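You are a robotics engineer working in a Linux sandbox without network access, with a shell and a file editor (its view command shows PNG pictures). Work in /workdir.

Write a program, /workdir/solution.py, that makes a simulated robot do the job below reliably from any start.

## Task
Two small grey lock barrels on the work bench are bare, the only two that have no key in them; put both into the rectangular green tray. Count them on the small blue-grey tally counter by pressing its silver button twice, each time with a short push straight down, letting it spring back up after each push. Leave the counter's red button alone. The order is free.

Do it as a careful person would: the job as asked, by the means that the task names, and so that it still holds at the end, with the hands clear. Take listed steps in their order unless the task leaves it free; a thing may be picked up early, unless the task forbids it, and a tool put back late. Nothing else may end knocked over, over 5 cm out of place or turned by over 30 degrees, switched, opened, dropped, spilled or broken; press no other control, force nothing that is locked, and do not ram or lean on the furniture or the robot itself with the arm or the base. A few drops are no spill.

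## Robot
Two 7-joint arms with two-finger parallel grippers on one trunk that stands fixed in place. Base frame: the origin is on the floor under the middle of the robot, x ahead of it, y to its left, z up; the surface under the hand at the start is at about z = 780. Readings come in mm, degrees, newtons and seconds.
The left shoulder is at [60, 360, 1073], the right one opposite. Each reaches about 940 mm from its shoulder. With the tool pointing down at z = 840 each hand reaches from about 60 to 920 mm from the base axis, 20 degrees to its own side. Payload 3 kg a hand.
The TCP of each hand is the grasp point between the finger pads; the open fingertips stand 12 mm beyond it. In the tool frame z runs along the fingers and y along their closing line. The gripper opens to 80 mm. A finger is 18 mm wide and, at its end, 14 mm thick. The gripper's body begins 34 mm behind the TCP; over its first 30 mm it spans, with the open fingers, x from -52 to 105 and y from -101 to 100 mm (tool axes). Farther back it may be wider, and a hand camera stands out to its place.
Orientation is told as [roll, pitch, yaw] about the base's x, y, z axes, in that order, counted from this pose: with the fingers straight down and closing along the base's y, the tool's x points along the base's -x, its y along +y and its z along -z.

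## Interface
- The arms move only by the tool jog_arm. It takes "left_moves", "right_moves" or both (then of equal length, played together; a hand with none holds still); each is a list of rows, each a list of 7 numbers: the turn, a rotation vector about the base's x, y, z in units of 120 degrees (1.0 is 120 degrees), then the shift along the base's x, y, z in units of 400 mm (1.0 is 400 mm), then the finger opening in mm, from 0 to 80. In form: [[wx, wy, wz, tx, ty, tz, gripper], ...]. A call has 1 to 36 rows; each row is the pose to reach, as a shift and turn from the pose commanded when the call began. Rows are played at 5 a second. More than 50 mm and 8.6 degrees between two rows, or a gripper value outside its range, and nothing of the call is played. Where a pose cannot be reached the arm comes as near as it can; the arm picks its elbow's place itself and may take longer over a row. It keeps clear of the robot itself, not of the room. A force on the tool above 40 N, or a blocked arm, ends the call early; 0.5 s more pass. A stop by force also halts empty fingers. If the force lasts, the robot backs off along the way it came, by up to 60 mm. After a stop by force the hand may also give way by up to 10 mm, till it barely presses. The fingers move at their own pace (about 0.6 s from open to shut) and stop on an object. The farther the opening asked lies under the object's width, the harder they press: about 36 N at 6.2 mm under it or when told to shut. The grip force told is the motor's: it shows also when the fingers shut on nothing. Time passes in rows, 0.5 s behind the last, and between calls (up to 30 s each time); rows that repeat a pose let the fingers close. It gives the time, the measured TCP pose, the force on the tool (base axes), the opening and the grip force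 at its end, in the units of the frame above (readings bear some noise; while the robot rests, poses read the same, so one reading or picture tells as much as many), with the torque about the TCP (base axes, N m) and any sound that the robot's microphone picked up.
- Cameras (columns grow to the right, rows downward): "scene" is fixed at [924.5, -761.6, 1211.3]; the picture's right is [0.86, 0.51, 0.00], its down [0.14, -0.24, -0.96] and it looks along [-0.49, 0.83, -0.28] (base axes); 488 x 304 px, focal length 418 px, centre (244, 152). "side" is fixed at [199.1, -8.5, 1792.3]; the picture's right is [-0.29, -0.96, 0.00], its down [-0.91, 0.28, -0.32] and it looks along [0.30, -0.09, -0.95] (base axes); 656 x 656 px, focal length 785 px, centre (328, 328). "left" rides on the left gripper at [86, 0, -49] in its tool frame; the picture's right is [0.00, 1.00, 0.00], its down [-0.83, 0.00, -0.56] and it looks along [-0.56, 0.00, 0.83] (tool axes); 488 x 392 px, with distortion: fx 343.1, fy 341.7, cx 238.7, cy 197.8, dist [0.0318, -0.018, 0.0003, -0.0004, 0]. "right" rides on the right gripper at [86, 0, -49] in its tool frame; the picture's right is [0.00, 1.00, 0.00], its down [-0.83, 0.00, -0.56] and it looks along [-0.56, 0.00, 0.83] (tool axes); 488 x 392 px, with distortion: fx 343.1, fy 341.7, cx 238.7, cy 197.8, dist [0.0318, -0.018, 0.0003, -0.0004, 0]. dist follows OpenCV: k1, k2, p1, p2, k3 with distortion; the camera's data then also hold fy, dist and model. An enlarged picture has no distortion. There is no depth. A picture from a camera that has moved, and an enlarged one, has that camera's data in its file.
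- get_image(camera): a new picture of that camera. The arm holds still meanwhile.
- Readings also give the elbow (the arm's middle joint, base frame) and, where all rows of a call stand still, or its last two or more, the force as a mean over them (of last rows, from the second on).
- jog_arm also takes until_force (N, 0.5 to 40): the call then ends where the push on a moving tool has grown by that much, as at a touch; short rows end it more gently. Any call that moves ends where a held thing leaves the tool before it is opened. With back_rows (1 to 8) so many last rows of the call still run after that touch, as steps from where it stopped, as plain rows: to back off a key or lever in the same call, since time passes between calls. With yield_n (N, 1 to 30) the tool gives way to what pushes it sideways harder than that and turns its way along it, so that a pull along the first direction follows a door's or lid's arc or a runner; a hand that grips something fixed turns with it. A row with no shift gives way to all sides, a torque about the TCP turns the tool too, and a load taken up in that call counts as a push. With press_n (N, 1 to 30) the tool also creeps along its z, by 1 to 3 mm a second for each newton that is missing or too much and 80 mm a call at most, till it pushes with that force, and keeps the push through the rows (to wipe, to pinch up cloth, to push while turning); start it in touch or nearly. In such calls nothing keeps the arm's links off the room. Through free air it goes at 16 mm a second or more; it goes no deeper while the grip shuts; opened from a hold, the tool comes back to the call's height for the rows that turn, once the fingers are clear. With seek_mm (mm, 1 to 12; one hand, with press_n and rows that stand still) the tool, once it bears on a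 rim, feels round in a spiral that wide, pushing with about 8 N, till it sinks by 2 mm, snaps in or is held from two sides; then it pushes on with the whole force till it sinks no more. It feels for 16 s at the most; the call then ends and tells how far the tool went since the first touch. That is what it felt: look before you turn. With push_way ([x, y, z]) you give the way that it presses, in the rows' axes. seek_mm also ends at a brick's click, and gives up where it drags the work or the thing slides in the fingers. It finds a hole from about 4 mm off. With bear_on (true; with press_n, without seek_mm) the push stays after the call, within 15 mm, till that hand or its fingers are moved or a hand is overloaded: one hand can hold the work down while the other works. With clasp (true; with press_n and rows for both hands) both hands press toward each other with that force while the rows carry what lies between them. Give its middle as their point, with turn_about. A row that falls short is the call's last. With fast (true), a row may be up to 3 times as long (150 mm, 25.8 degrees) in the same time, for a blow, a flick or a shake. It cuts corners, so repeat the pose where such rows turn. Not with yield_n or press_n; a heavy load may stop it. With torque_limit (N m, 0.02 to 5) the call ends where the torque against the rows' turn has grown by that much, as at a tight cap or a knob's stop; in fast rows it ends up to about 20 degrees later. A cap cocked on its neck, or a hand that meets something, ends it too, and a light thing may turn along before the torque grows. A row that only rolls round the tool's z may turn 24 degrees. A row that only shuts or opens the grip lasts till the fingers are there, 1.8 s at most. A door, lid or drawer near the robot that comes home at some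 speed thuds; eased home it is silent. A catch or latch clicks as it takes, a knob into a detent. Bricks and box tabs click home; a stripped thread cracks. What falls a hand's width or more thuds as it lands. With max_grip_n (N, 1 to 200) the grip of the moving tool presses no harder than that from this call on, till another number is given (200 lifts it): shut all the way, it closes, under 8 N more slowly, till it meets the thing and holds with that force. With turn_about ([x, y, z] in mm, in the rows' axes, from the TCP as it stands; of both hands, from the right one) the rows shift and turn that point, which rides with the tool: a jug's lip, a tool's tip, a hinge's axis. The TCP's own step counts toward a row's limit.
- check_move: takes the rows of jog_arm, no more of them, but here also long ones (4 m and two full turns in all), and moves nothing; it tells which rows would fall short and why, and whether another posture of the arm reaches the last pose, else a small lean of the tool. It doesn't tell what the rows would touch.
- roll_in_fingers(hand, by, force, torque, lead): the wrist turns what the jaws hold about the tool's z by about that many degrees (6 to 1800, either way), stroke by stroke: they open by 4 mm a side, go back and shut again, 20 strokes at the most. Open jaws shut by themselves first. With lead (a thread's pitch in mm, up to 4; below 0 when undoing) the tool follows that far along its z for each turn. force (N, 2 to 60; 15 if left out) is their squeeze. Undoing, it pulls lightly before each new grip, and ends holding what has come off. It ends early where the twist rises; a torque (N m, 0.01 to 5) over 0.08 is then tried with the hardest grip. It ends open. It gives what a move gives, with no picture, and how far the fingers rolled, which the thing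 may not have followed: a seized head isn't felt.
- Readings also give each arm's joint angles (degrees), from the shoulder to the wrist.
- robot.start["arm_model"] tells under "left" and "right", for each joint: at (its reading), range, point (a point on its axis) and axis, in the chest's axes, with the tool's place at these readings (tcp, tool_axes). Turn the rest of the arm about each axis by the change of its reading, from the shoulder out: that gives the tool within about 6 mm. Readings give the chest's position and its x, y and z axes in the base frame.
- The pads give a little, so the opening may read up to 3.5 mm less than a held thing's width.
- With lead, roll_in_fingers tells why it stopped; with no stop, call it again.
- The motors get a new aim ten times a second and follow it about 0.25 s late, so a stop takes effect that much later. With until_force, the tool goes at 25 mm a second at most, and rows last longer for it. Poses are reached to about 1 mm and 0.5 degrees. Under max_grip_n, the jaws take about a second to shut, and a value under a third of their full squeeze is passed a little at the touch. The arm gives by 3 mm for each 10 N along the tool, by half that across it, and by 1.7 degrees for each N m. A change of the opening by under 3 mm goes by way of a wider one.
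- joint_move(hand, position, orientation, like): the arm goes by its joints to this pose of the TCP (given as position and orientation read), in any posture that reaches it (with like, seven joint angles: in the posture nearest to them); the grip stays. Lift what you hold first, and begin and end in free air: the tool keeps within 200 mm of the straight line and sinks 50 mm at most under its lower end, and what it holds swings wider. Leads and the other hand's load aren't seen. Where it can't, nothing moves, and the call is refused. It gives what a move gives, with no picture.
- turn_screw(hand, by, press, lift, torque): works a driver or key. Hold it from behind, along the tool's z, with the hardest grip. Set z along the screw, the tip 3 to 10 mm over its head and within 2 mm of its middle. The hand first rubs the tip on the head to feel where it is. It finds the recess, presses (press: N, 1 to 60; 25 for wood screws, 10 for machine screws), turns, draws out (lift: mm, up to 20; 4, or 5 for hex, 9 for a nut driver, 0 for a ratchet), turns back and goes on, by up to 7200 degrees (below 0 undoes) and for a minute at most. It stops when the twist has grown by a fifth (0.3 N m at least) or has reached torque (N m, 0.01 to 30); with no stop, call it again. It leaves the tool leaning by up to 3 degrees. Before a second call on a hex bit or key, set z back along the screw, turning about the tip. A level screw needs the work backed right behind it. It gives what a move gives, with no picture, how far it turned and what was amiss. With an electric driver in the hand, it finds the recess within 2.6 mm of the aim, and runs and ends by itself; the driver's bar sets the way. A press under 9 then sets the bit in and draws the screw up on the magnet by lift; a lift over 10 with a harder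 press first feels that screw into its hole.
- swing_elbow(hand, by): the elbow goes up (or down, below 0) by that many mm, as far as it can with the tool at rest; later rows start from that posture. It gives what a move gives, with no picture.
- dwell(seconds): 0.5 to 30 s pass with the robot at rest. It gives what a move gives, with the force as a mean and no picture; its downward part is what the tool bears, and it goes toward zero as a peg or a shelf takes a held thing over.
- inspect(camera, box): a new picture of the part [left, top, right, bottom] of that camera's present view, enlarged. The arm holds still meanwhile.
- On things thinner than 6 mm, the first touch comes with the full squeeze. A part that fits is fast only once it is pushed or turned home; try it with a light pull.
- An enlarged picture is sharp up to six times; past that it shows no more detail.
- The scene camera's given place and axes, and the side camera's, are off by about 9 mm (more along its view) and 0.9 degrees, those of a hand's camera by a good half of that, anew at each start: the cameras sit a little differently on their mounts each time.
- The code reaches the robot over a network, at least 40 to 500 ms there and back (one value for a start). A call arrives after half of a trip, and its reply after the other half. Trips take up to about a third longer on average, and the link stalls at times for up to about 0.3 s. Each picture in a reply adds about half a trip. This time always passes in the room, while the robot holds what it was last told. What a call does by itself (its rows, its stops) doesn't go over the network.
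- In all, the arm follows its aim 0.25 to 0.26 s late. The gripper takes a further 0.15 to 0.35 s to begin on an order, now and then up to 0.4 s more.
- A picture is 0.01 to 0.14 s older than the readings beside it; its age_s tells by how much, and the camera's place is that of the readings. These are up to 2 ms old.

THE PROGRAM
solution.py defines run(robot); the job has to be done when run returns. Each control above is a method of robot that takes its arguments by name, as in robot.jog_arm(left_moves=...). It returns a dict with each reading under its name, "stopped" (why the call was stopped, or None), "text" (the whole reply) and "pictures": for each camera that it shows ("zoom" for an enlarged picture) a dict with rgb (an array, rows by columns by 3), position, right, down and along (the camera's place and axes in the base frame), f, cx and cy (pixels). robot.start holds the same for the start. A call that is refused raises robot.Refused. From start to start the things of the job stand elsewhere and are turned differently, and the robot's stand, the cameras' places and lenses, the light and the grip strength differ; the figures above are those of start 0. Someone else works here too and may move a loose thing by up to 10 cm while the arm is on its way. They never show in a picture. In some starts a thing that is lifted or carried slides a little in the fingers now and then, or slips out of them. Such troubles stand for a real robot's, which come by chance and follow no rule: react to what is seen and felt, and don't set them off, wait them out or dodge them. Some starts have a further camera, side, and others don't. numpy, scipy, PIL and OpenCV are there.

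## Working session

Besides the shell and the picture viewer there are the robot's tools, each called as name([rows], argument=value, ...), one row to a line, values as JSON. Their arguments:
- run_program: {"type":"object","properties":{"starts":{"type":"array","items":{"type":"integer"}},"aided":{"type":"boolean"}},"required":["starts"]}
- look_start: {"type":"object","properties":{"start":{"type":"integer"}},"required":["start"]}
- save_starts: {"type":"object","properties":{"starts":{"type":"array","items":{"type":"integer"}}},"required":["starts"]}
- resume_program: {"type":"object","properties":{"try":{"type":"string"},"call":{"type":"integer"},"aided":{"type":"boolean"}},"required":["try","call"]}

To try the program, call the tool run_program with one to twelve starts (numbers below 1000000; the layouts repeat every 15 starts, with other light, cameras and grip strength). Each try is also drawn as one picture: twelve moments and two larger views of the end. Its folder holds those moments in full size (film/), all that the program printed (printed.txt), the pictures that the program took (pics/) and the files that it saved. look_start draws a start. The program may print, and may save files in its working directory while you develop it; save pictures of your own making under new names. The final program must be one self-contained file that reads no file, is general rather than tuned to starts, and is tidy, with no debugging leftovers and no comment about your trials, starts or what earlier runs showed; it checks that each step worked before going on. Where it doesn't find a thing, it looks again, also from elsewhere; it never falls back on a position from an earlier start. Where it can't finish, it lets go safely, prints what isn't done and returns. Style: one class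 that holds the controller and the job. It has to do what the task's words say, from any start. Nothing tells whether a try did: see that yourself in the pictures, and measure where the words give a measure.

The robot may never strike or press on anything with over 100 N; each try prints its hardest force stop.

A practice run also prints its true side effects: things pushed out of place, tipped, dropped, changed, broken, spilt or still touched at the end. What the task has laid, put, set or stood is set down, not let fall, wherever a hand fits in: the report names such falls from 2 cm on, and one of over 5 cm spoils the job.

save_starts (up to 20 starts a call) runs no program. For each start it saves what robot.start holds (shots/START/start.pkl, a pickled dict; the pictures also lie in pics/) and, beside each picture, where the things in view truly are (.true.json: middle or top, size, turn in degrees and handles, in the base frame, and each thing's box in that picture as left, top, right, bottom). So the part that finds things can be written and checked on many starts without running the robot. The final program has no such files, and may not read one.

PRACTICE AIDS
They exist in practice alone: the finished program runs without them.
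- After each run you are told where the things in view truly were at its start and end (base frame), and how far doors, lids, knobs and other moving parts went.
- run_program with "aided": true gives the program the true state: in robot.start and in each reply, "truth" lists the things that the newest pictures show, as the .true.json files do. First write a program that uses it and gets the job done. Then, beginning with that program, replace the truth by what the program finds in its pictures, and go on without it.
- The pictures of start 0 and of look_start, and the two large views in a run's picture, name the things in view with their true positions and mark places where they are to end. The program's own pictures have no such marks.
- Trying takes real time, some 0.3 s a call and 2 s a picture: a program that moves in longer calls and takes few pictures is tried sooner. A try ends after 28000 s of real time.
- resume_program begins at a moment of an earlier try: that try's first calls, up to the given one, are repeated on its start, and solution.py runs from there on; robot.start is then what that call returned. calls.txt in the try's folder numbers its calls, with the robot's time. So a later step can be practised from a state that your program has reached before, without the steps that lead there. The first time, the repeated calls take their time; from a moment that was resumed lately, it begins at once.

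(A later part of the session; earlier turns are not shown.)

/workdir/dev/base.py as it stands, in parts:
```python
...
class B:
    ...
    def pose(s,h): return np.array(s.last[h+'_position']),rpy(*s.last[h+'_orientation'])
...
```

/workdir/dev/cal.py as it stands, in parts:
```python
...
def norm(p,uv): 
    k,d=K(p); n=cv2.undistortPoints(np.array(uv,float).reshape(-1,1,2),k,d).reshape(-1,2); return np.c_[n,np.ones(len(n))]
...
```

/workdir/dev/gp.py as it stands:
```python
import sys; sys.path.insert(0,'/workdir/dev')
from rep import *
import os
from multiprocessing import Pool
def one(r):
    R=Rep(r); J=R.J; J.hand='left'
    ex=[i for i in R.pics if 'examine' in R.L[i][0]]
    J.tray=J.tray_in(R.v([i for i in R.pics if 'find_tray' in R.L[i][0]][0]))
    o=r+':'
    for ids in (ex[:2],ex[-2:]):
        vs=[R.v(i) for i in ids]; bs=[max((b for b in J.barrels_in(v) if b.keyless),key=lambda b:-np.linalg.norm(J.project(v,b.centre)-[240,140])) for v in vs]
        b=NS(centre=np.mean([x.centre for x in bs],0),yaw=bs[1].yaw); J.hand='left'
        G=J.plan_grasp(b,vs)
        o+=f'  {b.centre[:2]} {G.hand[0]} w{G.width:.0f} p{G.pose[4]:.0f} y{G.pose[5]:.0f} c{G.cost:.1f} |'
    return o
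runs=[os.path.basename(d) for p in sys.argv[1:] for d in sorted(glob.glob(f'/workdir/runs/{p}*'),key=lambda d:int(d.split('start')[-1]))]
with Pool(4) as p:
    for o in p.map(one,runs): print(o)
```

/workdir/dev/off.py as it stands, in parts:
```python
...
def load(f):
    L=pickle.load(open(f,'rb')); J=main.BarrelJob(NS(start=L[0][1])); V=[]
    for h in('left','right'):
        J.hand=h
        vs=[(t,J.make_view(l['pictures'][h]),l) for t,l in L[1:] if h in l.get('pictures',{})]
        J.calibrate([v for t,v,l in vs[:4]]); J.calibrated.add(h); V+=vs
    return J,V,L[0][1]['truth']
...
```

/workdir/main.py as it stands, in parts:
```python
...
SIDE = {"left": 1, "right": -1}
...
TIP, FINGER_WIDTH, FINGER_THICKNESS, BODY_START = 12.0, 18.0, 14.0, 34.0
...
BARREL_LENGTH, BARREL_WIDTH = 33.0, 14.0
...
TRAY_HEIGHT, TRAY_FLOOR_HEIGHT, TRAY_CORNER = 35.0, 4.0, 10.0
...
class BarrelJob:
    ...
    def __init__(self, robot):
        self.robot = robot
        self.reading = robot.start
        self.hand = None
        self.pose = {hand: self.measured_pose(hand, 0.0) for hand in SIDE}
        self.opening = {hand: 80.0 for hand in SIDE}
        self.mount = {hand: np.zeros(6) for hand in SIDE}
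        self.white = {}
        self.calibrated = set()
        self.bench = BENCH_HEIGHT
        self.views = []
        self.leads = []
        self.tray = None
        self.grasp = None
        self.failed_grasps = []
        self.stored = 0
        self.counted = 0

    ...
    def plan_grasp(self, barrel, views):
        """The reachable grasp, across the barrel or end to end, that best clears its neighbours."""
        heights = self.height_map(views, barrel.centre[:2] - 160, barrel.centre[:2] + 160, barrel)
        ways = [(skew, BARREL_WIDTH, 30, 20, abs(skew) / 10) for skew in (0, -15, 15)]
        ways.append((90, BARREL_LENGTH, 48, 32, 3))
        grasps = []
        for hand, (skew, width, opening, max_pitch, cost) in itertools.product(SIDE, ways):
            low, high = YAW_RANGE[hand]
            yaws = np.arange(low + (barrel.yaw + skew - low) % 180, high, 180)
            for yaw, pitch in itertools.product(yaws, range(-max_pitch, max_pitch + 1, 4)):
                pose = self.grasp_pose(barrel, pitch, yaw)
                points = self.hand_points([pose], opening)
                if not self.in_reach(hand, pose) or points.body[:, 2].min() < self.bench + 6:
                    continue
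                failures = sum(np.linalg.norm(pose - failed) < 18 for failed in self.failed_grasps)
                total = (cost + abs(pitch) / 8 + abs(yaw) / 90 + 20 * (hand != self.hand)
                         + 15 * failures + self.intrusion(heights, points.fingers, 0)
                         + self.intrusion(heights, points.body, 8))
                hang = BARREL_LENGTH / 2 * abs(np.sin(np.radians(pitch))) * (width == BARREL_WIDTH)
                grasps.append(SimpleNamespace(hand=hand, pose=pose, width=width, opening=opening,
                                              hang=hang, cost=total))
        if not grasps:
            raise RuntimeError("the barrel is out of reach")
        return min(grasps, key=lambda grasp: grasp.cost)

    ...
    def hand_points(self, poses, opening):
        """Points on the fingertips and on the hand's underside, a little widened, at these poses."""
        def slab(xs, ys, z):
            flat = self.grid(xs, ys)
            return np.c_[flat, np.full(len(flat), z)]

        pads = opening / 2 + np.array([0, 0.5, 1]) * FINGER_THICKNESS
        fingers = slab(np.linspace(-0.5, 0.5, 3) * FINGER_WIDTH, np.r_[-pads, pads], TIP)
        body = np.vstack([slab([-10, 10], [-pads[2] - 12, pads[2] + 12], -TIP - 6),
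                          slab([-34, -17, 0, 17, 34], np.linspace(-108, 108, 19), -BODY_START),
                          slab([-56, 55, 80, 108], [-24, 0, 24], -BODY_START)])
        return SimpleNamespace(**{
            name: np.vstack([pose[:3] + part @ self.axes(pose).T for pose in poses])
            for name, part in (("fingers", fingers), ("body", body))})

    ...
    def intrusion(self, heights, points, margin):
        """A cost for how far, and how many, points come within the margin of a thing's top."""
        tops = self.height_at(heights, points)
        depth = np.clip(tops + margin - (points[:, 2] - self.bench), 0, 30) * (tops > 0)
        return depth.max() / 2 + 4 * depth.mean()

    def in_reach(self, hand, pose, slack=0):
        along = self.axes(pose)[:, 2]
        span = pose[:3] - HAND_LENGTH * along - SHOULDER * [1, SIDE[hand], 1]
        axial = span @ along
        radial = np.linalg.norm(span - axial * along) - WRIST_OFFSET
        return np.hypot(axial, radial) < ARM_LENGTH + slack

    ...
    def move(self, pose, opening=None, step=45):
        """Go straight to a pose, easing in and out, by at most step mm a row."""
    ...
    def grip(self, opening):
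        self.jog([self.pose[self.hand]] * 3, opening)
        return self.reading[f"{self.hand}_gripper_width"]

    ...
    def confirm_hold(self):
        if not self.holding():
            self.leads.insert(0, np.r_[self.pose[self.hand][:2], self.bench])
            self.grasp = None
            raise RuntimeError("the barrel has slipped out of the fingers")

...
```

View /workdir/dev/a.png

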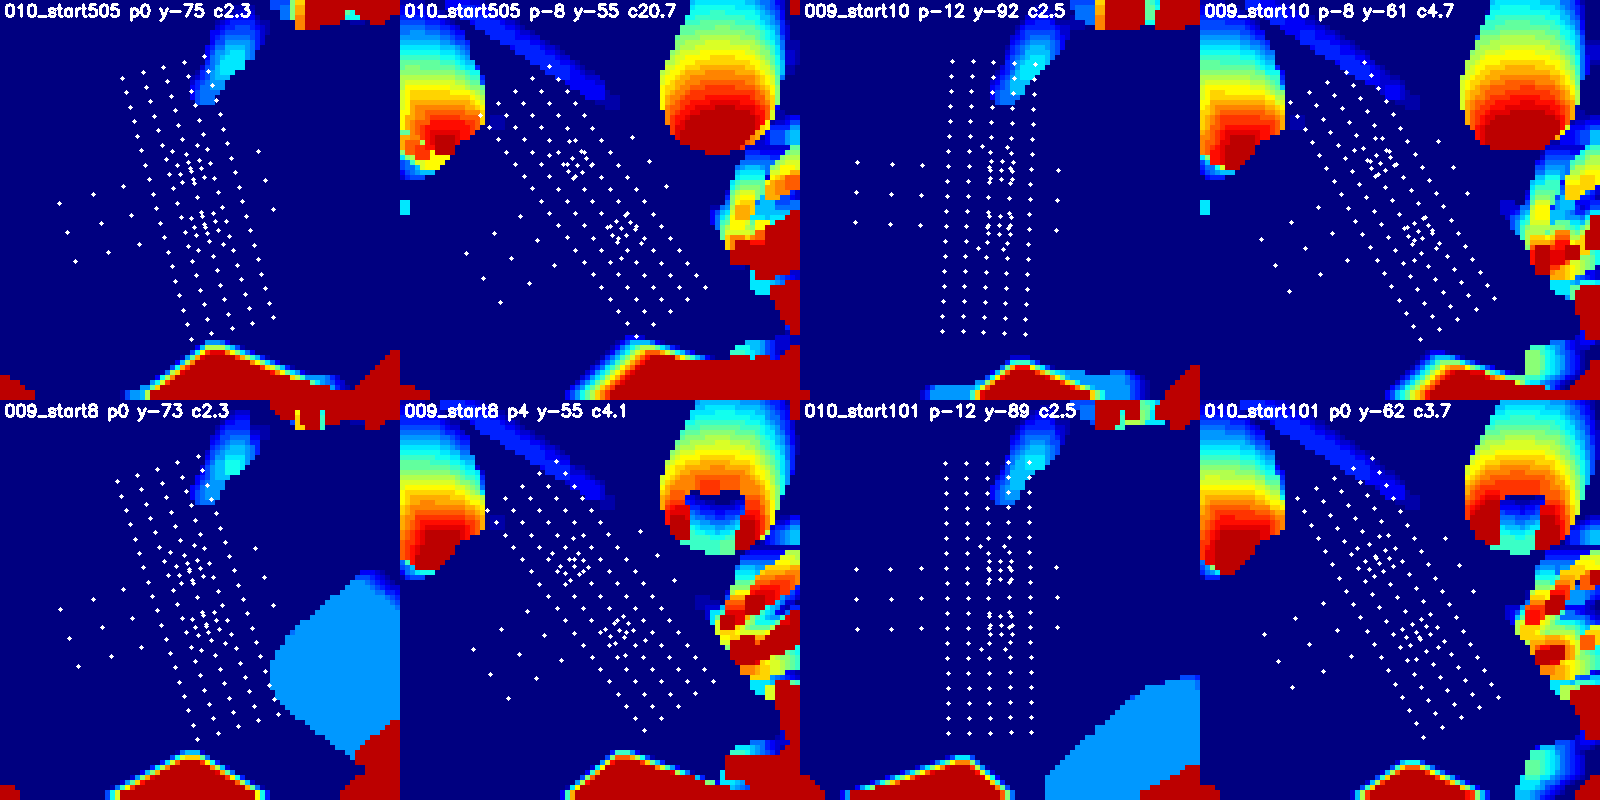

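```bash
cd /workdir && python - <<'EOF'
s=open('main.py').read()
s=s.replace("""slab([-34, -17, 0, 17, 34], np.linspace(-108, 108, 19), -BODY_START)""","""slab(np.linspace(-31, 31, 5), np.linspace(-105, 105, 21), -BODY_START)""")
s=s.replace("self.intrusion(heights, points.body, 8))","self.intrusion(heights, points.body, 3))")
s=s.replace("ways.append((90, BARREL_LENGTH, 48, 32, 3))","ways.append((90, BARREL_LENGTH, 48, 32, 2.5))")
s=s.replace("(cost + abs(pitch) / 8 +","(cost + abs(pitch) / 6 +")
open('main.py','w').write(s)
EOF
python dev/gp.py 007 008 009 010
```

```text
007_start0:  [528.9  -6.9] l w14 p-4 y-87 c1.6 |  [785.9  85. ] l w33 p0 y-64 c3.2 |
007_start4:  [579.8 -58. ] l w14 p-4 y-91 c1.9 |  [837.7  34.6] l w33 p-20 y-62 c6.5 |
008_start1:  [528.1  -8.2] l w14 p-4 y-88 c1.6 |  [786.1  83.3] l w33 p0 y-58 c3.1 |
008_start2:  [528.3  -7.2] l w14 p-4 y-87 c1.6 |  [785.5  84.6] l w33 p0 y-64 c3.2 |
008_start3:  [528.4  -7.6] l w14 p-4 y-88 c1.6 |  [785.5  84.3] l w33 p0 y-65 c3.2 |
008_start5:  [528.8  -7.2] l w14 p-4 y-91 c1.9 |  [785.8  84.9] l w33 p0 y-61 c3.2 |
008_start6:  [529.7  -6.7] l w14 p-4 y-92 c1.7 |  [786.3  85.1] l w33 p0 y-61 c3.2 |
008_start7:  [529.2 -58.6] l w14 p-4 y-88 c1.9 |  [529.2 -58.6] l w14 p-4 y-88 c1.9 |
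009_start7:  [528.9 -58.9] l w14 p-4 y-90 c1.9 |  [786.7  33.9] l w33 p0 y-64 c3.2 |
009_start8:  [528.9  -7.5] l w14 p-8 y-88 c2.3 |  [786.7  84.1] l w33 p0 y-55 c3.1 |
009_start9:  [528.4 -58.3] l w33 p0 y-1 c2.5 |  [785.2  34.4] l w33 p0 y-65 c3.2 |
009_start10:  [578.8  42.9] l w14 p-4 y-92 c1.7 |  [835.8 134.9] l w33 p-8 y-61 c4.5 |
009_start11:  [528.8 -57.7] l w14 p-4 y-91 c1.9 |  [785.6  34.5] l w33 p0 y-62 c3.2 |
009_start12:  [528.9  -7.4] l w14 p-8 y-87 c2.3 |  [786.4  84.5] l w33 p0 y-64 c3.2 |
009_start13:  [529.1  -6.2] l w14 p-4 y-87 c1.6 |  [786.   85.7] l w33 p0 y-64 c3.2 |
009_start14:  [529.3  -7.1] l w14 p-4 y-88 c1.6 |  [786.7  84.7] l w33 p0 y-66 c3.2 |
010_start101:  [528.6 -57.6] l w14 p-4 y-89 c1.7 |  [786.   34.6] l w33 p0 y-62 c3.2 |
010_start202:  [529.2 -58.3] l w14 p-4 y-89 c1.9 |  [787.1  34.5] l w33 p0 y-63 c3.2 |
010_start303:  [529.1  -7. ] l w14 p-4 y-91 c1.7 |  [785.8  85.1] l w33 p0 y-62 c3.2 |
010_start404:  [528.3  -8.2] l w14 p-4 y-89 c1.7 |  [785.8  84.3] l w33 p0 y-64 c3.2 |
010_start505:  [579.6  42.1] l w14 p-4 y-90 c1.7 |  [837.7 134.2] l w33 p-8 y-55 c4.4 |
010_start606:  [528.5  -7.4] l w14 p-4 y-91 c1.7 |  [785.8  85.1] l w33 p0 y-62 c3.2 |
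010_start707:  [529.   -7.1] l w14 p-4 y-88 c1.6 |  [786.4  84.5] l w33 p0 y-63 c3.2 |
010_start808:  [528.4  -7.6] l w14 p0 y-91 c2.1 |  [785.1  84.3] l w33 p0 y-63 c3.2 |
010_start909:  [528.3 -57.1] l w14 p-4 y-91 c1.9 |  [785.8  35.5] l w33 p0 y-61 c3.2 |
010_start1010:  [529.3  -8.7] l w14 p-4 y-91 c1.7 |  [786.8  83.3] l w33 p0 y-61 c3.2 |
```

```bash
cd /workdir && diff dev/v1.py main.py; python - <<'EOF'
s=open('main.py').read()
old="""        grasps = []
        for hand, (skew, width, opening, max_pitch, cost) in itertools.product(SIDE, ways):
"""
new="""        over_tray = np.r_[self.tray.centre + [0, 0, TRAY_HEIGHT], 0, 0, 0]
        hands = [hand for hand in SIDE if self.in_reach(hand, over_tray)]
        grasps = []
        for hand, (skew, width, opening, max_pitch, cost) in itertools.product(hands, ways):
"""
assert old in s
s=s.replace(old,new)
s=s.replace('raise RuntimeError("the barrel is out of reach")','raise RuntimeError("no hand reaches both the barrel and the tray")')
open('main.py','w').write(s)
EOF
python dev/gp.py 007 | cut -c1-150; cat runs/010_start303/printed.txt; ls runs/010_start303/pics | head -40
```

```text
300c300
<         ways.append((90, BARREL_LENGTH, 48, 32, 3))
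---
>         ways.append((90, BARREL_LENGTH, 48, 32, 2.5))
311c311
<                 total = (cost + abs(pitch) / 8 + abs(yaw) / 90 + 20 * (hand != self.hand)
---
>                 total = (cost + abs(pitch) / 6 + abs(yaw) / 90 + 20 * (hand != self.hand)
313c313
<                          + self.intrusion(heights, points.body, 8))
---
>                          + self.intrusion(heights, points.body, 3))
380c380
<         """Points on the fingertips and on the hand's underside at these poses."""
---
>         """Points on the fingertips and on the hand's underside, a little widened, at these poses."""
388,389c388,389
<                           slab([-24, 0, 24], np.linspace(-101, 101, 21), -BODY_START),
<                           slab([-52, -38, 75, 90, 105], [-20, 0, 20], -BODY_START)])
---
>                           slab(np.linspace(-31, 31, 5), np.linspace(-105, 105, 21), -BODY_START),
>                           slab([-56, 55, 80, 108], [-24, 0, 24], -BODY_START)])
007_start0:  [528.9  -6.9] l w14 p-4 y-87 c1.6 |  [785.9  85. ] l w33 p0 y-64 c3.2 |
007_start4:  [579.8 -58. ] l w14 p-4 y-91 c1.9 |  [837.7  34.6] l w33 p-20 y-62 c6.5 |
33 Trying again: the tray did not look as it should from close by
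96 Done: 2 of 2 barrels in the tray, 2 of 2 counted.
000_left.json
000_left.png
000_right.json
000_right.png
000_scene.json
000_scene.png
000_side.json
000_side.png
006_left.json
006_left.png
009_left.json
009_left.png
011_left.json
011_left.png
014_left.json
014_left.png
017_left.json
017_left.png
019_left.json
019_left.png
022_left.json
022_left.png
026_left.json
026_left.png
037_left.json
037_left.png
041_left.json
041_left.png
043_left.json
043_left.png
047_left.json
047_left.png
054_left.json
054_left.png
056_left.json
056_left.png
059_left.json
059_left.png
061_left.json
061_left.png
```

```bash
cd /workdir && cat > dev/mkfault.py <<'EOF'
"""usage: mkfault.py start:fault ... ; builds solution.py = main + logging shim + test faults"""
import sys,glob,pickle
table={}
for a in sys.argv[1:]:
    st,f=a.split(':')
    d=[d for d in sorted(glob.glob(f'/workdir/runs/*_start{st}')) if glob.glob(d+'/log.pkl')][-1]
    s=pickle.load(open(d+'/log.pkl','rb'))[0][2]
    table[f]=list(s['left_position'])+list(s['right_position'])
code='''

_TABLE = %r
_Base = BarrelJob
class BarrelJob(_Base):
    def __init__(self, robot):
        super().__init__(robot)
        me = np.r_[robot.start["left_position"], robot.start["right_position"]]
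        self.fault = min(_TABLE, key=lambda f: np.linalg.norm(me - _TABLE[f])); self.n = {}
        print("TEST FAULT", self.fault)
    def tick(self, name):
        self.n[name] = self.n.get(name, 0) + 1
        return self.fault == f"{name}{self.n[name]}"
    def carry(self, pose):
        if self.tick("drop"):
            self.move(pose, step=28); self.grip(self.grasp.width + 14); self.grip(0); print("TEST dropped at", self.pose[self.hand].round())
            self.confirm_hold()
        super().carry(pose)
    def find_loose_barrel(self):
        barrel, views = super().find_loose_barrel()
        if self.tick("stale"):
            barrel.centre = barrel.centre + [-70, 70, 0]; self.leads[0] = barrel.centre
        return barrel, views
    def push(self, depth):
        if self.tick("shallow"):
            depth = 7
        clicked = super().push(depth)
        return clicked and self.fault != "deaf"
''' % table
open('/workdir/solution.py','w').write(open('/workdir/main.py').read()+code+open('/workdir/dev/shim.py').read())
print(table)
EOF
python dev/mkfault.py 1:drop1 2:drop2 3:drop3 5:drop5 6:drop6 8:stale1 9:stale2 10:deaf 11:shallow1 && python -c "import ast;ast.parse(open('/workdir/solution.py').read())"
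```

```text
{'drop1': [649.3, 131.4, 1167.2, 464.7, -293.7, 1151.1], 'drop2': [628.9, 45.1, 1172.8, 356.5, -329.1, 1104.2], 'drop3': [533.6, 90.9, 1130.8, 385.6, -294.4, 1087.9], 'drop5': [623.3, 92.9, 1181.4, 519.0, -370.8, 1180.2], 'drop6': [332.2, 49.4, 1182.5, 569.6, -325.3, 1157.0], 'stale1': [513.8, 89.0, 1150.5, 401.7, -271.9, 1107.7], 'stale2': [526.7, 39.0, 1130.9, 424.3, -303.0, 1177.8], 'deaf': [526.3, 107.3, 1086.4, 622.5, -310.6, 1173.2], 'shallow1': [441.0, 536.1, 1158.8, 420.8, -334.6, 1186.0]}
```

run_program(starts=[1,2,3,5,6,8,9,10,11], aided=true)

```text
start 1: the program ran to its end; ended at 223 s after 105 calls; force stops 0; side effects: none; picture: runs/011_start1/film.png
truly, at the start (base frame, mm): lock barrel middle [784.0, 83.0, 786.0], turned -150.0 degrees; parts tray middle [369.0, -77.0, 797.0], turned 116.0 degrees; lock barrel middle [529.0, -7.0, 786.0], turned 87.0 degrees; count key middle [504.0, -293.0, 830.0], slid to -0.0 (shut 0.0, open 6.0); zero key middle [504.0, -264.0, 830.0], slid to -0.0 (shut 0.0, open 6.0); lock set middle [597.0, -252.0, 786.0], turned -95.0 degrees; lock set middle [597.0, -353.0, 786.0], turned 95.0 degrees; lock set middle [737.0, 270.0, 795.0], turned 104.0 degrees; lock set middle [645.0, -36.0, 789.0], turned 150.0 degrees; key pair middle [779.0, 261.0, 795.0], turned 119.0 degrees; key pair middle [745.0, 294.0, 808.0], turned 15.0 degrees; lock set middle [777.0, -72.0, 831.0], turned -107.0 degrees; desk lamp middle [365.0, -550.0, 1008.0], turned 145.0 degrees; key pair middle [792.0, 287.0, 803.0], turned 154.0 degrees; lock set middle [768.0, -51.0, 804.0], turned 179.0 degrees; lock set middle [779.0, -67.0, 818.0], turned 143.0 degrees
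truly, at the end (base frame, mm): lock barrel middle [354.0, -92.0, 790.0], turned -63.0 degrees; parts tray middle [369.0, -77.0, 797.0], turned 116.0 degrees; lock barrel middle [393.0, -92.0, 790.0], turned -65.0 degrees; count key middle [504.0, -293.0, 830.0], slid to -0.0 (shut 0.0, open 6.0); zero key middle [504.0, -264.0, 830.0], slid to -0.0 (shut 0.0, open 6.0); lock set middle [645.0, -36.0, 789.0], turned 150.0 degrees; key pair middle [694.0, -98.0, 809.0], turned 79.0 degrees; lock set middle [597.0, -252.0, 786.0], turned -95.0 degrees; lock set middle [700.0, -151.0, 812.0], turned -51.0 degrees; lock set middle [687.0, -136.0, 794.0], turned -80.0 degrees; lock set middle [704.0, -78.0, 799.0], turned 4.0 degrees; key pair middle [724.0, -93.0, 803.0], turned 29.0 degrees; lock set middle [703.0, -186.0, 804.0], turned -3.0 degrees; key pair middle [694.0, -211.0, 793.0], turned -53.0 degrees; key pair middle [707.0, -154.0, 786.0], turned -71.0 degrees; lock set middle [713.0, -81.0, 788.0], turned 97.0 degrees
truly, parts that move: count key slides from 0 (shut) to 6 (open) mm: -0 at the start, -0 to -0 on the way, -0 at the end; zero key slides from 0 (shut) to 6 (open) mm: -0 at the start, -0 to -0 on the way, -0 at the end
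0 TEST FAULT drop1
27 TEST dropped at [529.  -8. 840.   0.  -4. -88.]
27 Trying again: the barrel has slipped out of the fingers
105 Done: 2 of 2 barrels in the tray, 2 of 2 counted.

start 2: the program ran to its end; ended at 202 s after 110 calls; force stops 0; side effects: none; picture: runs/011_start2/film.png
truly, at the start (base frame, mm): lock barrel middle [784.0, 83.0, 786.0], turned -150.0 degrees; parts tray middle [337.0, -191.0, 797.0], turned -93.0 degrees; lock barrel middle [529.0, -7.0, 786.0], turned 87.0 degrees; count key middle [504.0, -293.0, 830.0], slid to -0.0 (shut 0.0, open 6.0); zero key middle [504.0, -264.0, 830.0], slid to -0.0 (shut 0.0, open 6.0); desk lamp middle [365.0, -551.0, 1008.0], turned 145.0 degrees; lock set middle [645.0, -36.0, 789.0], turned 150.0 degrees; lock set middle [777.0, -72.0, 831.0], turned -107.0 degrees; lock set middle [704.0, -78.0, 799.0], turned 4.0 degrees; lock set middle [779.0, -67.0, 818.0], turned 143.0 degrees; lock set middle [768.0, -51.0, 804.0], turned 179.0 degrees; key pair middle [724.0, -94.0, 803.0], turned 29.0 degrees; key pair middle [694.0, -98.0, 809.0], turned 79.0 degrees; lock set middle [597.0, -353.0, 786.0], turned 95.0 degrees; key pair middle [728.0, -48.0, 792.0], turned -164.0 degrees; lock set middle [597.0, -252.0, 786.0], turned -95.0 degrees
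truly, at the end (base frame, mm): lock barrel middle [316.0, -201.0, 790.0], turned -92.0 degrees; parts tray middle [337.0, -191.0, 797.0], turned -93.0 degrees; lock barrel middle [349.0, -215.0, 790.0], turned 176.0 degrees; count key middle [504.0, -293.0, 830.0], slid to -0.0 (shut 0.0, open 6.0); zero key middle [504.0, -264.0, 830.0], slid to -0.0 (shut 0.0, open 6.0); lock set middle [645.0, -36.0, 789.0], turned 150.0 degrees; key pair middle [694.0, -98.0, 809.0], turned 79.0 degrees; lock set middle [597.0, -252.0, 786.0], turned -95.0 degrees; lock set middle [700.0, -151.0, 812.0], turned -51.0 degrees; lock set middle [687.0, -136.0, 794.0], turned -80.0 degrees; lock set middle [704.0, -78.0, 799.0], turned 4.0 degrees; key pair middle [724.0, -94.0, 803.0], turned 29.0 degrees; lock set middle [703.0, -187.0, 804.0], turned -3.0 degrees; key pair middle [694.0, -212.0, 793.0], turned -53.0 degrees; key pair middle [707.0, -154.0, 786.0], turned -71.0 degrees; lock set middle [713.0, -82.0, 788.0], turned 97.0 degrees
truly, parts that move: count key slides from 0 (shut) to 6 (open) mm: -0 at the start, -0 to -0 on the way, -0 at the end; zero key slides from 0 (shut) to 6 (open) mm: -0 at the start, -0 to -0 on the way, -0 at the end
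0 TEST FAULT drop2
28 TEST dropped at [ 501. -111.  841.    0.   -2.  -46.]
28 Trying again: the barrel has slipped out of the fingers
110 Done: 2 of 2 barrels in the tray, 2 of 2 counted.

start 3: the program ran to its end; ended at 188 s after 91 calls; force stops 0; side effects: none; picture: runs/011_start3/film.png
truly, at the start (base frame, mm): lock barrel middle [784.0, 83.0, 786.0], turned -150.0 degrees; parts tray middle [418.0, -57.0, 797.0], turned 116.0 degrees; lock barrel middle [529.0, -7.0, 786.0], turned 87.0 degrees; count key middle [504.0, -293.0, 830.0], slid to -0.0 (shut 0.0, open 6.0); zero key middle [504.0, -264.0, 830.0], slid to -0.0 (shut 0.0, open 6.0); desk lamp middle [365.0, -551.0, 1008.0], turned 145.0 degrees; lock set middle [597.0, -252.0, 786.0], turned -95.0 degrees; lock set middle [645.0, -36.0, 789.0], turned 150.0 degrees; lock set middle [597.0, -353.0, 786.0], turned 95.0 degrees; lock set middle [704.0, -78.0, 799.0], turned 4.0 degrees; key pair middle [694.0, -98.0, 809.0], turned 79.0 degrees; key pair middle [728.0, -48.0, 792.0], turned -164.0 degrees; key pair middle [724.0, -94.0, 803.0], turned 29.0 degrees; lock set middle [768.0, -51.0, 804.0], turned 179.0 degrees; lock set middle [777.0, -72.0, 831.0], turned -107.0 degrees; lock set middle [713.0, -82.0, 788.0], turned 97.0 degrees
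truly, at the end (base frame, mm): lock barrel middle [404.0, -78.0, 790.0], turned -65.0 degrees; parts tray middle [419.0, -57.0, 797.0], turned 117.0 degrees; lock barrel middle [430.0, -58.0, 790.0], turned -27.0 degrees; count key middle [504.0, -293.0, 830.0], slid to -0.0 (shut 0.0, open 6.0); zero key middle [504.0, -264.0, 830.0], slid to -0.0 (shut 0.0, open 6.0); lock set middle [645.0, -36.0, 789.0], turned 150.0 degrees; key pair middle [694.0, -98.0, 809.0], turned 79.0 degrees; lock set middle [597.0, -252.0, 786.0], turned -95.0 degrees; lock set middle [700.0, -151.0, 812.0], turned -51.0 degrees; lock set middle [687.0, -136.0, 794.0], turned -80.0 degrees; lock set middle [704.0, -78.0, 799.0], turned 4.0 degrees; key pair middle [724.0, -94.0, 803.0], turned 29.0 degrees; lock set middle [703.0, -187.0, 804.0], turned -3.0 degrees; key pair middle [694.0, -212.0, 793.0], turned -53.0 degrees; key pair middle [707.0, -154.0, 786.0], turned -71.0 degrees; lock set middle [713.0, -82.0, 788.0], turned 97.0 degrees
truly, parts that move: count key slides from 0 (shut) to 6 (open) mm: -0 at the start, -0 to -0 on the way, -0 at the end; zero key slides from 0 (shut) to 6 (open) mm: -0 at the start, -0 to -0 on the way, -0 at the end
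0 TEST FAULT drop3
29 TEST dropped at [ 443.  -71.  842.    0.    0. -154.]
29 Trying again: the barrel has slipped out of the fingers
91 Done: 2 of 2 barrels in the tray, 2 of 2 counted.

start 5: the program ran to its end; ended at 237 s after 105 calls; force stops 0; side effects: none; picture: runs/011_start5/film.png
truly, at the start (base frame, mm): lock barrel middle [784.0, 83.0, 786.0], turned -150.0 degrees; parts tray middle [335.0, -117.0, 797.0], turned -136.0 degrees; lock barrel middle [529.0, -7.0, 786.0], turned 87.0 degrees; count key middle [504.0, -293.0, 830.0], slid to -0.0 (shut 0.0, open 6.0); zero key middle [504.0, -264.0, 830.0], slid to -0.0 (shut 0.0, open 6.0); lock set middle [597.0, -353.0, 786.0], turned 95.0 degrees; desk lamp middle [365.0, -550.0, 1008.0], turned 145.0 degrees; lock set middle [645.0, -36.0, 789.0], turned 150.0 degrees; lock set middle [777.0, -72.0, 831.0], turned -107.0 degrees; lock set middle [597.0, -252.0, 786.0], turned -95.0 degrees; lock set middle [779.0, -67.0, 818.0], turned 143.0 degrees; lock set middle [704.0, -78.0, 799.0], turned 4.0 degrees; lock set middle [768.0, -51.0, 804.0], turned 179.0 degrees; key pair middle [708.0, -315.0, 801.0], turned -11.0 degrees; key pair middle [729.0, -48.0, 792.0], turned -164.0 degrees; key tote middle [692.0, -521.0, 830.0], turned 100.0 degrees
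truly, at the end (base frame, mm): lock barrel middle [316.0, -107.0, 790.0], turned -136.0 degrees; parts tray middle [335.0, -117.0, 797.0], turned -136.0 degrees; lock barrel middle [328.0, -146.0, 790.0], turned 133.0 degrees; count key middle [504.0, -293.0, 830.0], slid to -0.0 (shut 0.0, open 6.0); zero key middle [504.0, -264.0, 830.0], slid to -0.0 (shut 0.0, open 6.0); lock set middle [645.0, -36.0, 789.0], turned 150.0 degrees; key pair middle [694.0, -98.0, 809.0], turned 79.0 degrees; lock set middle [597.0, -252.0, 786.0], turned -95.0 degrees; lock set middle [700.0, -151.0, 812.0], turned -51.0 degrees; lock set middle [687.0, -136.0, 794.0], turned -80.0 degrees; lock set middle [704.0, -78.0, 799.0], turned 4.0 degrees; key pair middle [724.0, -93.0, 803.0], turned 29.0 degrees; lock set middle [703.0, -186.0, 804.0], turned -3.0 degrees; key pair middle [694.0, -211.0, 793.0], turned -53.0 degrees; key pair middle [707.0, -154.0, 786.0], turned -71.0 degrees; lock set middle [713.0, -81.0, 788.0], turned 97.0 degrees
truly, parts that move: count key slides from 0 (shut) to 6 (open) mm: -0 at the start, -0 to -0 on the way, -0 at the end; zero key slides from 0 (shut) to 6 (open) mm: -0 at the start, -0 to -0 on the way, -0 at the end
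0 TEST FAULT drop5
51 TEST dropped at [782.  83. 840.  -0.  -0. -60.]
51 Trying again: the barrel has slipped out of the fingers
105 Done: 2 of 2 barrels in the tray, 2 of 2 counted.

start 6: the program ran to its end; ended at 606 s after 265 calls; force stops 0; side effects: lock was dropped, not set down; picture: runs/011_start6/film.png
truly, at the start (base frame, mm): lock barrel middle [784.0, 83.0, 786.0], turned -150.0 degrees; parts tray middle [412.0, -53.0, 797.0], turned -12.0 degrees; lock barrel middle [529.0, -7.0, 786.0], turned 87.0 degrees; count key middle [504.0, -293.0, 830.0], slid to -0.0 (shut 0.0, open 6.0); zero key middle [504.0, -264.0, 830.0], slid to -0.0 (shut 0.0, open 6.0); lock set middle [597.0, -353.0, 786.0], turned 95.0 degrees; lock set middle [597.0, -252.0, 786.0], turned -95.0 degrees; key pair middle [708.0, -316.0, 801.0], turned -11.0 degrees; lock set middle [719.0, -250.0, 802.0], turned 28.0 degrees; key pair middle [730.0, -323.0, 801.0], turned 82.0 degrees; lock set middle [743.0, -284.0, 810.0], turned -90.0 degrees; lock set middle [733.0, -264.0, 796.0], turned 55.0 degrees; key pair middle [703.0, -245.0, 789.0], turned -29.0 degrees; lock set middle [785.0, -313.0, 818.0], turned 14.0 degrees; lock set middle [719.0, -304.0, 790.0], turned 23.0 degrees; lock set middle [703.0, -187.0, 804.0], turned -3.0 degrees
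truly, at the end (base frame, mm): lock barrel middle [784.0, 83.0, 786.0], turned -150.0 degrees; parts tray middle [459.0, -109.0, 797.0], turned -14.0 degrees; lock barrel middle [465.0, -275.0, 786.0], turned 132.0 degrees; count key middle [504.0, -293.0, 830.0], slid to -0.0 (shut 0.0, open 6.0); zero key middle [504.0, -264.0, 830.0], slid to -0.0 (shut 0.0, open 6.0); lock set middle [645.0, -36.0, 789.0], turned 150.0 degrees; key pair middle [694.0, -98.0, 809.0], turned 79.0 degrees; lock set middle [597.0, -252.0, 786.0], turned -95.0 degrees; lock set middle [700.0, -151.0, 812.0], turned -51.0 degrees; lock set middle [687.0, -136.0, 794.0], turned -80.0 degrees; lock set middle [704.0, -78.0, 799.0], turned 4.0 degrees; key pair middle [724.0, -94.0, 803.0], turned 29.0 degrees; lock set middle [703.0, -187.0, 804.0], turned -3.0 degrees; key pair middle [694.0, -212.0, 793.0], turned -53.0 degrees; key pair middle [707.0, -154.0, 786.0], turned -71.0 degrees; lock set middle [713.0, -82.0, 788.0], turned 97.0 degrees
truly, parts that move: count key slides from 0 (shut) to 6 (open) mm: -0 at the start, -0 to -0 on the way, -0 at the end; zero key slides from 0 (shut) to 6 (open) mm: -0 at the start, -0 to -0 on the way, -0 at the end
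0 TEST FAULT drop6
33 Trying again: the tray did not look as it should from close by
36 TEST dropped at [ 461. -217. 1027.    0.    2.  -65.]
36 Trying again: the barrel has slipped out of the fingers
45 Trying again: the barrel no longer lies as it did
57 Trying again: the hand met something 38 mm above the barrel's place
67 Trying again: the barrel no longer lies as it did
77 Trying again: the barrel no longer lies as it did
87 Trying again: the barrel no longer lies as it did
97 Trying again: the barrel no longer lies as it did
107 Trying again: the barrel no longer lies as it did
117 Trying again: the barrel no longer lies as it did
117 Could not fill tray: the barrels are not all in the tray
157 Trying again: the hand met something 38 mm above the barrel's place
168 Trying again: the barrel no longer lies as it did
180 Trying again: the hand met something 35 mm above the barrel's place
191 Trying again: the barrel no longer lies as it did
203 Trying again: the barrel no longer lies as it did
216 Trying again: the hand met something 35 mm above the barrel's place
227 Trying again: the barrel no longer lies as it did
239 Trying again: the barrel no longer lies as it did
251 Trying again: the barrel no longer lies as it did
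262 Trying again: the right hand did not get there (stopped in row 4 (right hand): the arm was blocked; the commanded pose is now the measured one)
262 Could not fill tray: the barrels are not all in the tray
265 Not done: 0 of 2 barrels in the tray, 2 of 2 counted.

start 8: the program ran to its end; ended at 179 s after 98 calls; force stops 0; side effects: none; picture: runs/011_start8/film.png
truly, at the start (base frame, mm): lock barrel middle [784.0, 83.0, 786.0], turned -150.0 degrees; parts tray middle [457.0, -150.0, 797.0], turned 51.0 degrees; lock barrel middle [529.0, -7.0, 786.0], turned 87.0 degrees; count key middle [504.0, -293.0, 830.0], slid to -0.0 (shut 0.0, open 6.0); zero key middle [504.0, -264.0, 830.0], slid to -0.0 (shut 0.0, open 6.0); lock set middle [597.0, -252.0, 786.0], turned -95.0 degrees; lock set middle [597.0, -353.0, 786.0], turned 95.0 degrees; desk lamp middle [365.0, -551.0, 1008.0], turned 145.0 degrees; lock set middle [645.0, -36.0, 789.0], turned 150.0 degrees; key pair middle [708.0, -316.0, 801.0], turned -11.0 degrees; lock set middle [704.0, -78.0, 799.0], turned 4.0 degrees; lock set middle [700.0, -151.0, 812.0], turned -51.0 degrees; key pair middle [694.0, -98.0, 809.0], turned 79.0 degrees; key pair middle [694.0, -212.0, 793.0], turned -53.0 degrees; lock set middle [703.0, -187.0, 804.0], turned -3.0 degrees; lock set middle [719.0, -250.0, 802.0], turned 28.0 degrees
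truly, at the end (base frame, mm): lock barrel middle [432.0, -147.0, 790.0], turned -132.0 degrees; parts tray middle [457.0, -150.0, 797.0], turned 51.0 degrees; lock barrel middle [453.0, -178.0, 790.0], turned 140.0 degrees; count key middle [504.0, -293.0, 830.0], slid to -0.0 (shut 0.0, open 6.0); zero key middle [504.0, -264.0, 830.0], slid to -0.0 (shut 0.0, open 6.0); lock set middle [645.0, -36.0, 789.0], turned 150.0 degrees; key pair middle [694.0, -98.0, 809.0], turned 79.0 degrees; lock set middle [597.0, -252.0, 786.0], turned -95.0 degrees; lock set middle [700.0, -151.0, 812.0], turned -51.0 degrees; lock set middle [687.0, -136.0, 794.0], turned -80.0 degrees; lock set middle [704.0, -78.0, 799.0], turned 4.0 degrees; key pair middle [724.0, -94.0, 803.0], turned 29.0 degrees; lock set middle [703.0, -187.0, 804.0], turned -3.0 degrees; key pair middle [694.0, -212.0, 793.0], turned -53.0 degrees; key pair middle [707.0, -154.0, 786.0], turned -71.0 degrees; lock set middle [713.0, -82.0, 788.0], turned 97.0 degrees
truly, parts that move: count key slides from 0 (shut) to 6 (open) mm: -0 at the start, -0 to -0 on the way, -0 at the end; zero key slides from 0 (shut) to 6 (open) mm: -0 at the start, -0 to -0 on the way, -0 at the end
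0 TEST FAULT stale1
20 Trying again: the barrel no longer lies as it did
98 Done: 2 of 2 barrels in the tray, 2 of 2 counted.

start 9: the program ran to its end; ended at 217 s after 104 calls; force stops 0; side effects: none; picture: runs/011_start9/film.png
truly, at the start (base frame, mm): lock barrel middle [784.0, 33.0, 786.0], turned -150.0 degrees; parts tray middle [430.0, -184.0, 797.0], turned 70.0 degrees; lock barrel middle [529.0, -57.0, 786.0], turned 87.0 degrees; count key middle [504.0, -343.0, 830.0], slid to -0.0 (shut 0.0, open 6.0); zero key middle [504.0, -314.0, 830.0], slid to -0.0 (shut 0.0, open 6.0); lock set middle [645.0, -86.0, 789.0], turned 150.0 degrees; lock set middle [704.0, -128.0, 799.0], turned 4.0 degrees; key pair middle [694.0, -148.0, 809.0], turned 79.0 degrees; key pair middle [728.0, -98.0, 792.0], turned -164.0 degrees; key pair middle [724.0, -144.0, 803.0], turned 29.0 degrees; lock set middle [768.0, -101.0, 804.0], turned 179.0 degrees; lock set middle [713.0, -132.0, 788.0], turned 97.0 degrees; lock set middle [777.0, -122.0, 831.0], turned -107.0 degrees; lock set middle [597.0, -302.0, 786.0], turned -95.0 degrees; lock set middle [779.0, -117.0, 818.0], turned 143.0 degrees; lock set middle [687.0, -186.0, 794.0], turned -80.0 degrees
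truly, at the end (base frame, mm): lock barrel middle [409.0, -187.0, 790.0], turned -110.0 degrees; parts tray middle [430.0, -184.0, 797.0], turned 70.0 degrees; lock barrel middle [437.0, -212.0, 790.0], turned 160.0 degrees; count key middle [504.0, -343.0, 830.0], slid to -0.0 (shut 0.0, open 6.0); zero key middle [504.0, -314.0, 830.0], slid to -0.0 (shut 0.0, open 6.0); lock set middle [645.0, -86.0, 789.0], turned 150.0 degrees; key pair middle [694.0, -148.0, 809.0], turned 79.0 degrees; lock set middle [700.0, -201.0, 812.0], turned -51.0 degrees; lock set middle [704.0, -128.0, 799.0], turned 4.0 degrees; lock set middle [687.0, -186.0, 794.0], turned -80.0 degrees; key pair middle [724.0, -144.0, 803.0], turned 29.0 degrees; lock set middle [597.0, -302.0, 786.0], turned -95.0 degrees; lock set middle [713.0, -132.0, 788.0], turned 97.0 degrees; lock set middle [703.0, -237.0, 804.0], turned -3.0 degrees; key pair middle [707.0, -204.0, 786.0], turned -71.0 degrees; key pair middle [728.0, -98.0, 792.0], turned -164.0 degrees
truly, parts that move: count key slides from 0 (shut) to 6 (open) mm: -0 at the start, -0 to -0 on the way, -0 at the end; zero key slides from 0 (shut) to 6 (open) mm: -0 at the start, -0 to -0 on the way, -0 at the end
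0 TEST FAULT stale2
44 Trying again: the barrel no longer lies as it did
104 Done: 2 of 2 barrels in the tray, 2 of 2 counted.

start 10: the program ran to its end; ended at 242 s after 144 calls; force stops 0; side effects: none; picture: runs/011_start10/film.png
truly, at the start (base frame, mm): lock barrel middle [834.0, 133.0, 786.0], turned -150.0 degrees; parts tray middle [381.0, 14.0, 797.0], turned -86.0 degrees; lock barrel middle [579.0, 43.0, 786.0], turned 87.0 degrees; count key middle [554.0, -243.0, 830.0], slid to -0.0 (shut 0.0, open 6.0); lock set middle [695.0, 14.0, 789.0], turned 150.0 degrees; zero key middle [554.0, -214.0, 830.0], slid to -0.0 (shut 0.0, open 6.0); lock set middle [647.0, -302.0, 786.0], turned 95.0 degrees; key pair middle [744.0, -47.0, 809.0], turned 79.0 degrees; lock set middle [754.0, -28.0, 799.0], turned 4.0 degrees; key pair middle [758.0, -265.0, 801.0], turned -11.0 degrees; lock set middle [647.0, -202.0, 786.0], turned -95.0 degrees; key pair middle [774.0, -43.0, 803.0], turned 29.0 degrees; lock set middle [737.0, -86.0, 794.0], turned -80.0 degrees; key pair middle [780.0, -272.0, 801.0], turned 82.0 degrees; lock set middle [763.0, -31.0, 788.0], turned 97.0 degrees; key pair middle [778.0, 2.0, 792.0], turned -164.0 degrees
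truly, at the end (base frame, mm): lock barrel middle [358.0, 0.0, 790.0], turned -86.0 degrees; parts tray middle [381.0, 14.0, 797.0], turned -86.0 degrees; lock barrel middle [396.0, -8.0, 790.0], turned -176.0 degrees; count key middle [554.0, -243.0, 830.0], slid to -0.0 (shut 0.0, open 6.0); zero key middle [554.0, -214.0, 830.0], slid to -0.0 (shut 0.0, open 6.0); lock set middle [647.0, -202.0, 786.0], turned -95.0 degrees; lock set middle [695.0, 14.0, 789.0], turned 150.0 degrees; lock set middle [750.0, -101.0, 812.0], turned -51.0 degrees; key pair middle [744.0, -47.0, 809.0], turned 79.0 degrees; lock set middle [737.0, -86.0, 794.0], turned -80.0 degrees; lock set middle [753.0, -136.0, 804.0], turned -3.0 degrees; lock set middle [647.0, -302.0, 786.0], turned 95.0 degrees; key pair middle [744.0, -161.0, 793.0], turned -53.0 degrees; lock set middle [754.0, -28.0, 799.0], turned 4.0 degrees; key pair middle [774.0, -43.0, 803.0], turned 29.0 degrees; key pair middle [753.0, -194.0, 789.0], turned -29.0 degrees
truly, parts that move: count key slides from 0 (shut) to 6 (open) mm: -0 at the start, -0 to -0 on the way, -0 at the end; zero key slides from 0 (shut) to 6 (open) mm: -0 at the start, -0 to -0 on the way, -0 at the end
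0 TEST FAULT deaf
80 Trying again: the press did not count
90 Trying again: the press did not count
100 Trying again: the press did not count
110 Trying again: the press did not count
120 Trying again: the press did not count
130 Trying again: the press did not count
140 Could not count barrels: the counter does not count
144 Not done: 2 of 2 barrels in the tray, 1 of 2 counted.

start 11: the program ran to its end; ended at 193 s after 104 calls; force stops 0; side effects: none; picture: runs/011_start11/film.png
truly, at the start (base frame, mm): lock barrel middle [784.0, 33.0, 786.0], turned -150.0 degrees; parts tray middle [381.0, -177.0, 797.0], turned -47.0 degrees; lock barrel middle [529.0, -57.0, 786.0], turned 87.0 degrees; count key middle [504.0, -343.0, 830.0], slid to -0.0 (shut 0.0, open 6.0); grease pump middle [607.0, 750.0, 976.0], slid to -0.0 (shut 0.0, open 22.0); sample key middle [560.0, 440.0, 855.0], turned 90.0 degrees; test lock middle [560.0, 446.0, 832.0], turned to 0.0 degrees (shut 0.0, open 90.0); key middle [538.0, 602.0, 807.0], turned 92.0 degrees; zero key middle [504.0, -314.0, 830.0], slid to -0.0 (shut 0.0, open 6.0); spare key middle [533.0, 608.0, 809.0], turned to -8.0 degrees (shut -14.0, open 150.0); parts tray middle [565.0, 575.0, 797.0], turned 178.0 degrees; key middle [598.0, 595.0, 792.0], turned 52.0 degrees; spare key middle [599.0, 608.0, 798.0], turned to 0.6 degrees (shut -40.0, open 150.0); jar lid middle [715.0, 590.0, 859.0], turned 70.0 degrees; desk lamp middle [365.0, -600.0, 1008.0], turned 145.0 degrees; lock set middle [597.0, -302.0, 786.0], turned -95.0 degrees
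truly, at the end (base frame, mm): lock barrel middle [370.0, -196.0, 790.0], turned 135.0 degrees; parts tray middle [381.0, -177.0, 797.0], turned -47.0 degrees; lock barrel middle [410.0, -182.0, 790.0], turned 43.0 degrees; count key middle [504.0, -343.0, 830.0], slid to -0.0 (shut 0.0, open 6.0); zero key middle [504.0, -314.0, 830.0], slid to -0.0 (shut 0.0, open 6.0); lock set middle [645.0, -86.0, 789.0], turned 150.0 degrees; key pair middle [694.0, -148.0, 809.0], turned 79.0 degrees; lock set middle [700.0, -201.0, 812.0], turned -51.0 degrees; lock set middle [704.0, -128.0, 799.0], turned 4.0 degrees; lock set middle [687.0, -186.0, 794.0], turned -80.0 degrees; key pair middle [724.0, -143.0, 803.0], turned 29.0 degrees; lock set middle [597.0, -302.0, 786.0], turned -95.0 degrees; lock set middle [713.0, -131.0, 788.0], turned 97.0 degrees; lock set middle [703.0, -236.0, 804.0], turned -3.0 degrees; key pair middle [707.0, -204.0, 786.0], turned -71.0 degrees; key pair middle [694.0, -261.0, 793.0], turned -53.0 degrees
truly, parts that move: count key slides from 0 (shut) to 6 (open) mm: -0 at the start, -0 to -0 on the way, -0 at the end; grease pump slides from 0 (shut) to 22 (open) mm: -0 at the start, -0 to -0 on the way, -0 at the end; test lock turns from 0 (shut) to 90 (open) degrees: 0 at the start, 0 to 0 on the way, 0 at the end; zero key slides from 0 (shut) to 6 (open) mm: -0 at the start, -0 to -0 on the way, -0 at the end; spare key turns from -14 (shut) to 150 (open) degrees: -8 at the start, -8 to -8 on the way, -8 at the end; spare key turns from -40 (shut) to 150 (open) degrees: 0.6 at the start, 0.6 to 0.6 on the way, 0.6 at the end
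0 TEST FAULT shallow1
86 Trying again: the press did not count
104 Done: 2 of 2 barrels in the tray, 2 of 2 counted.
```

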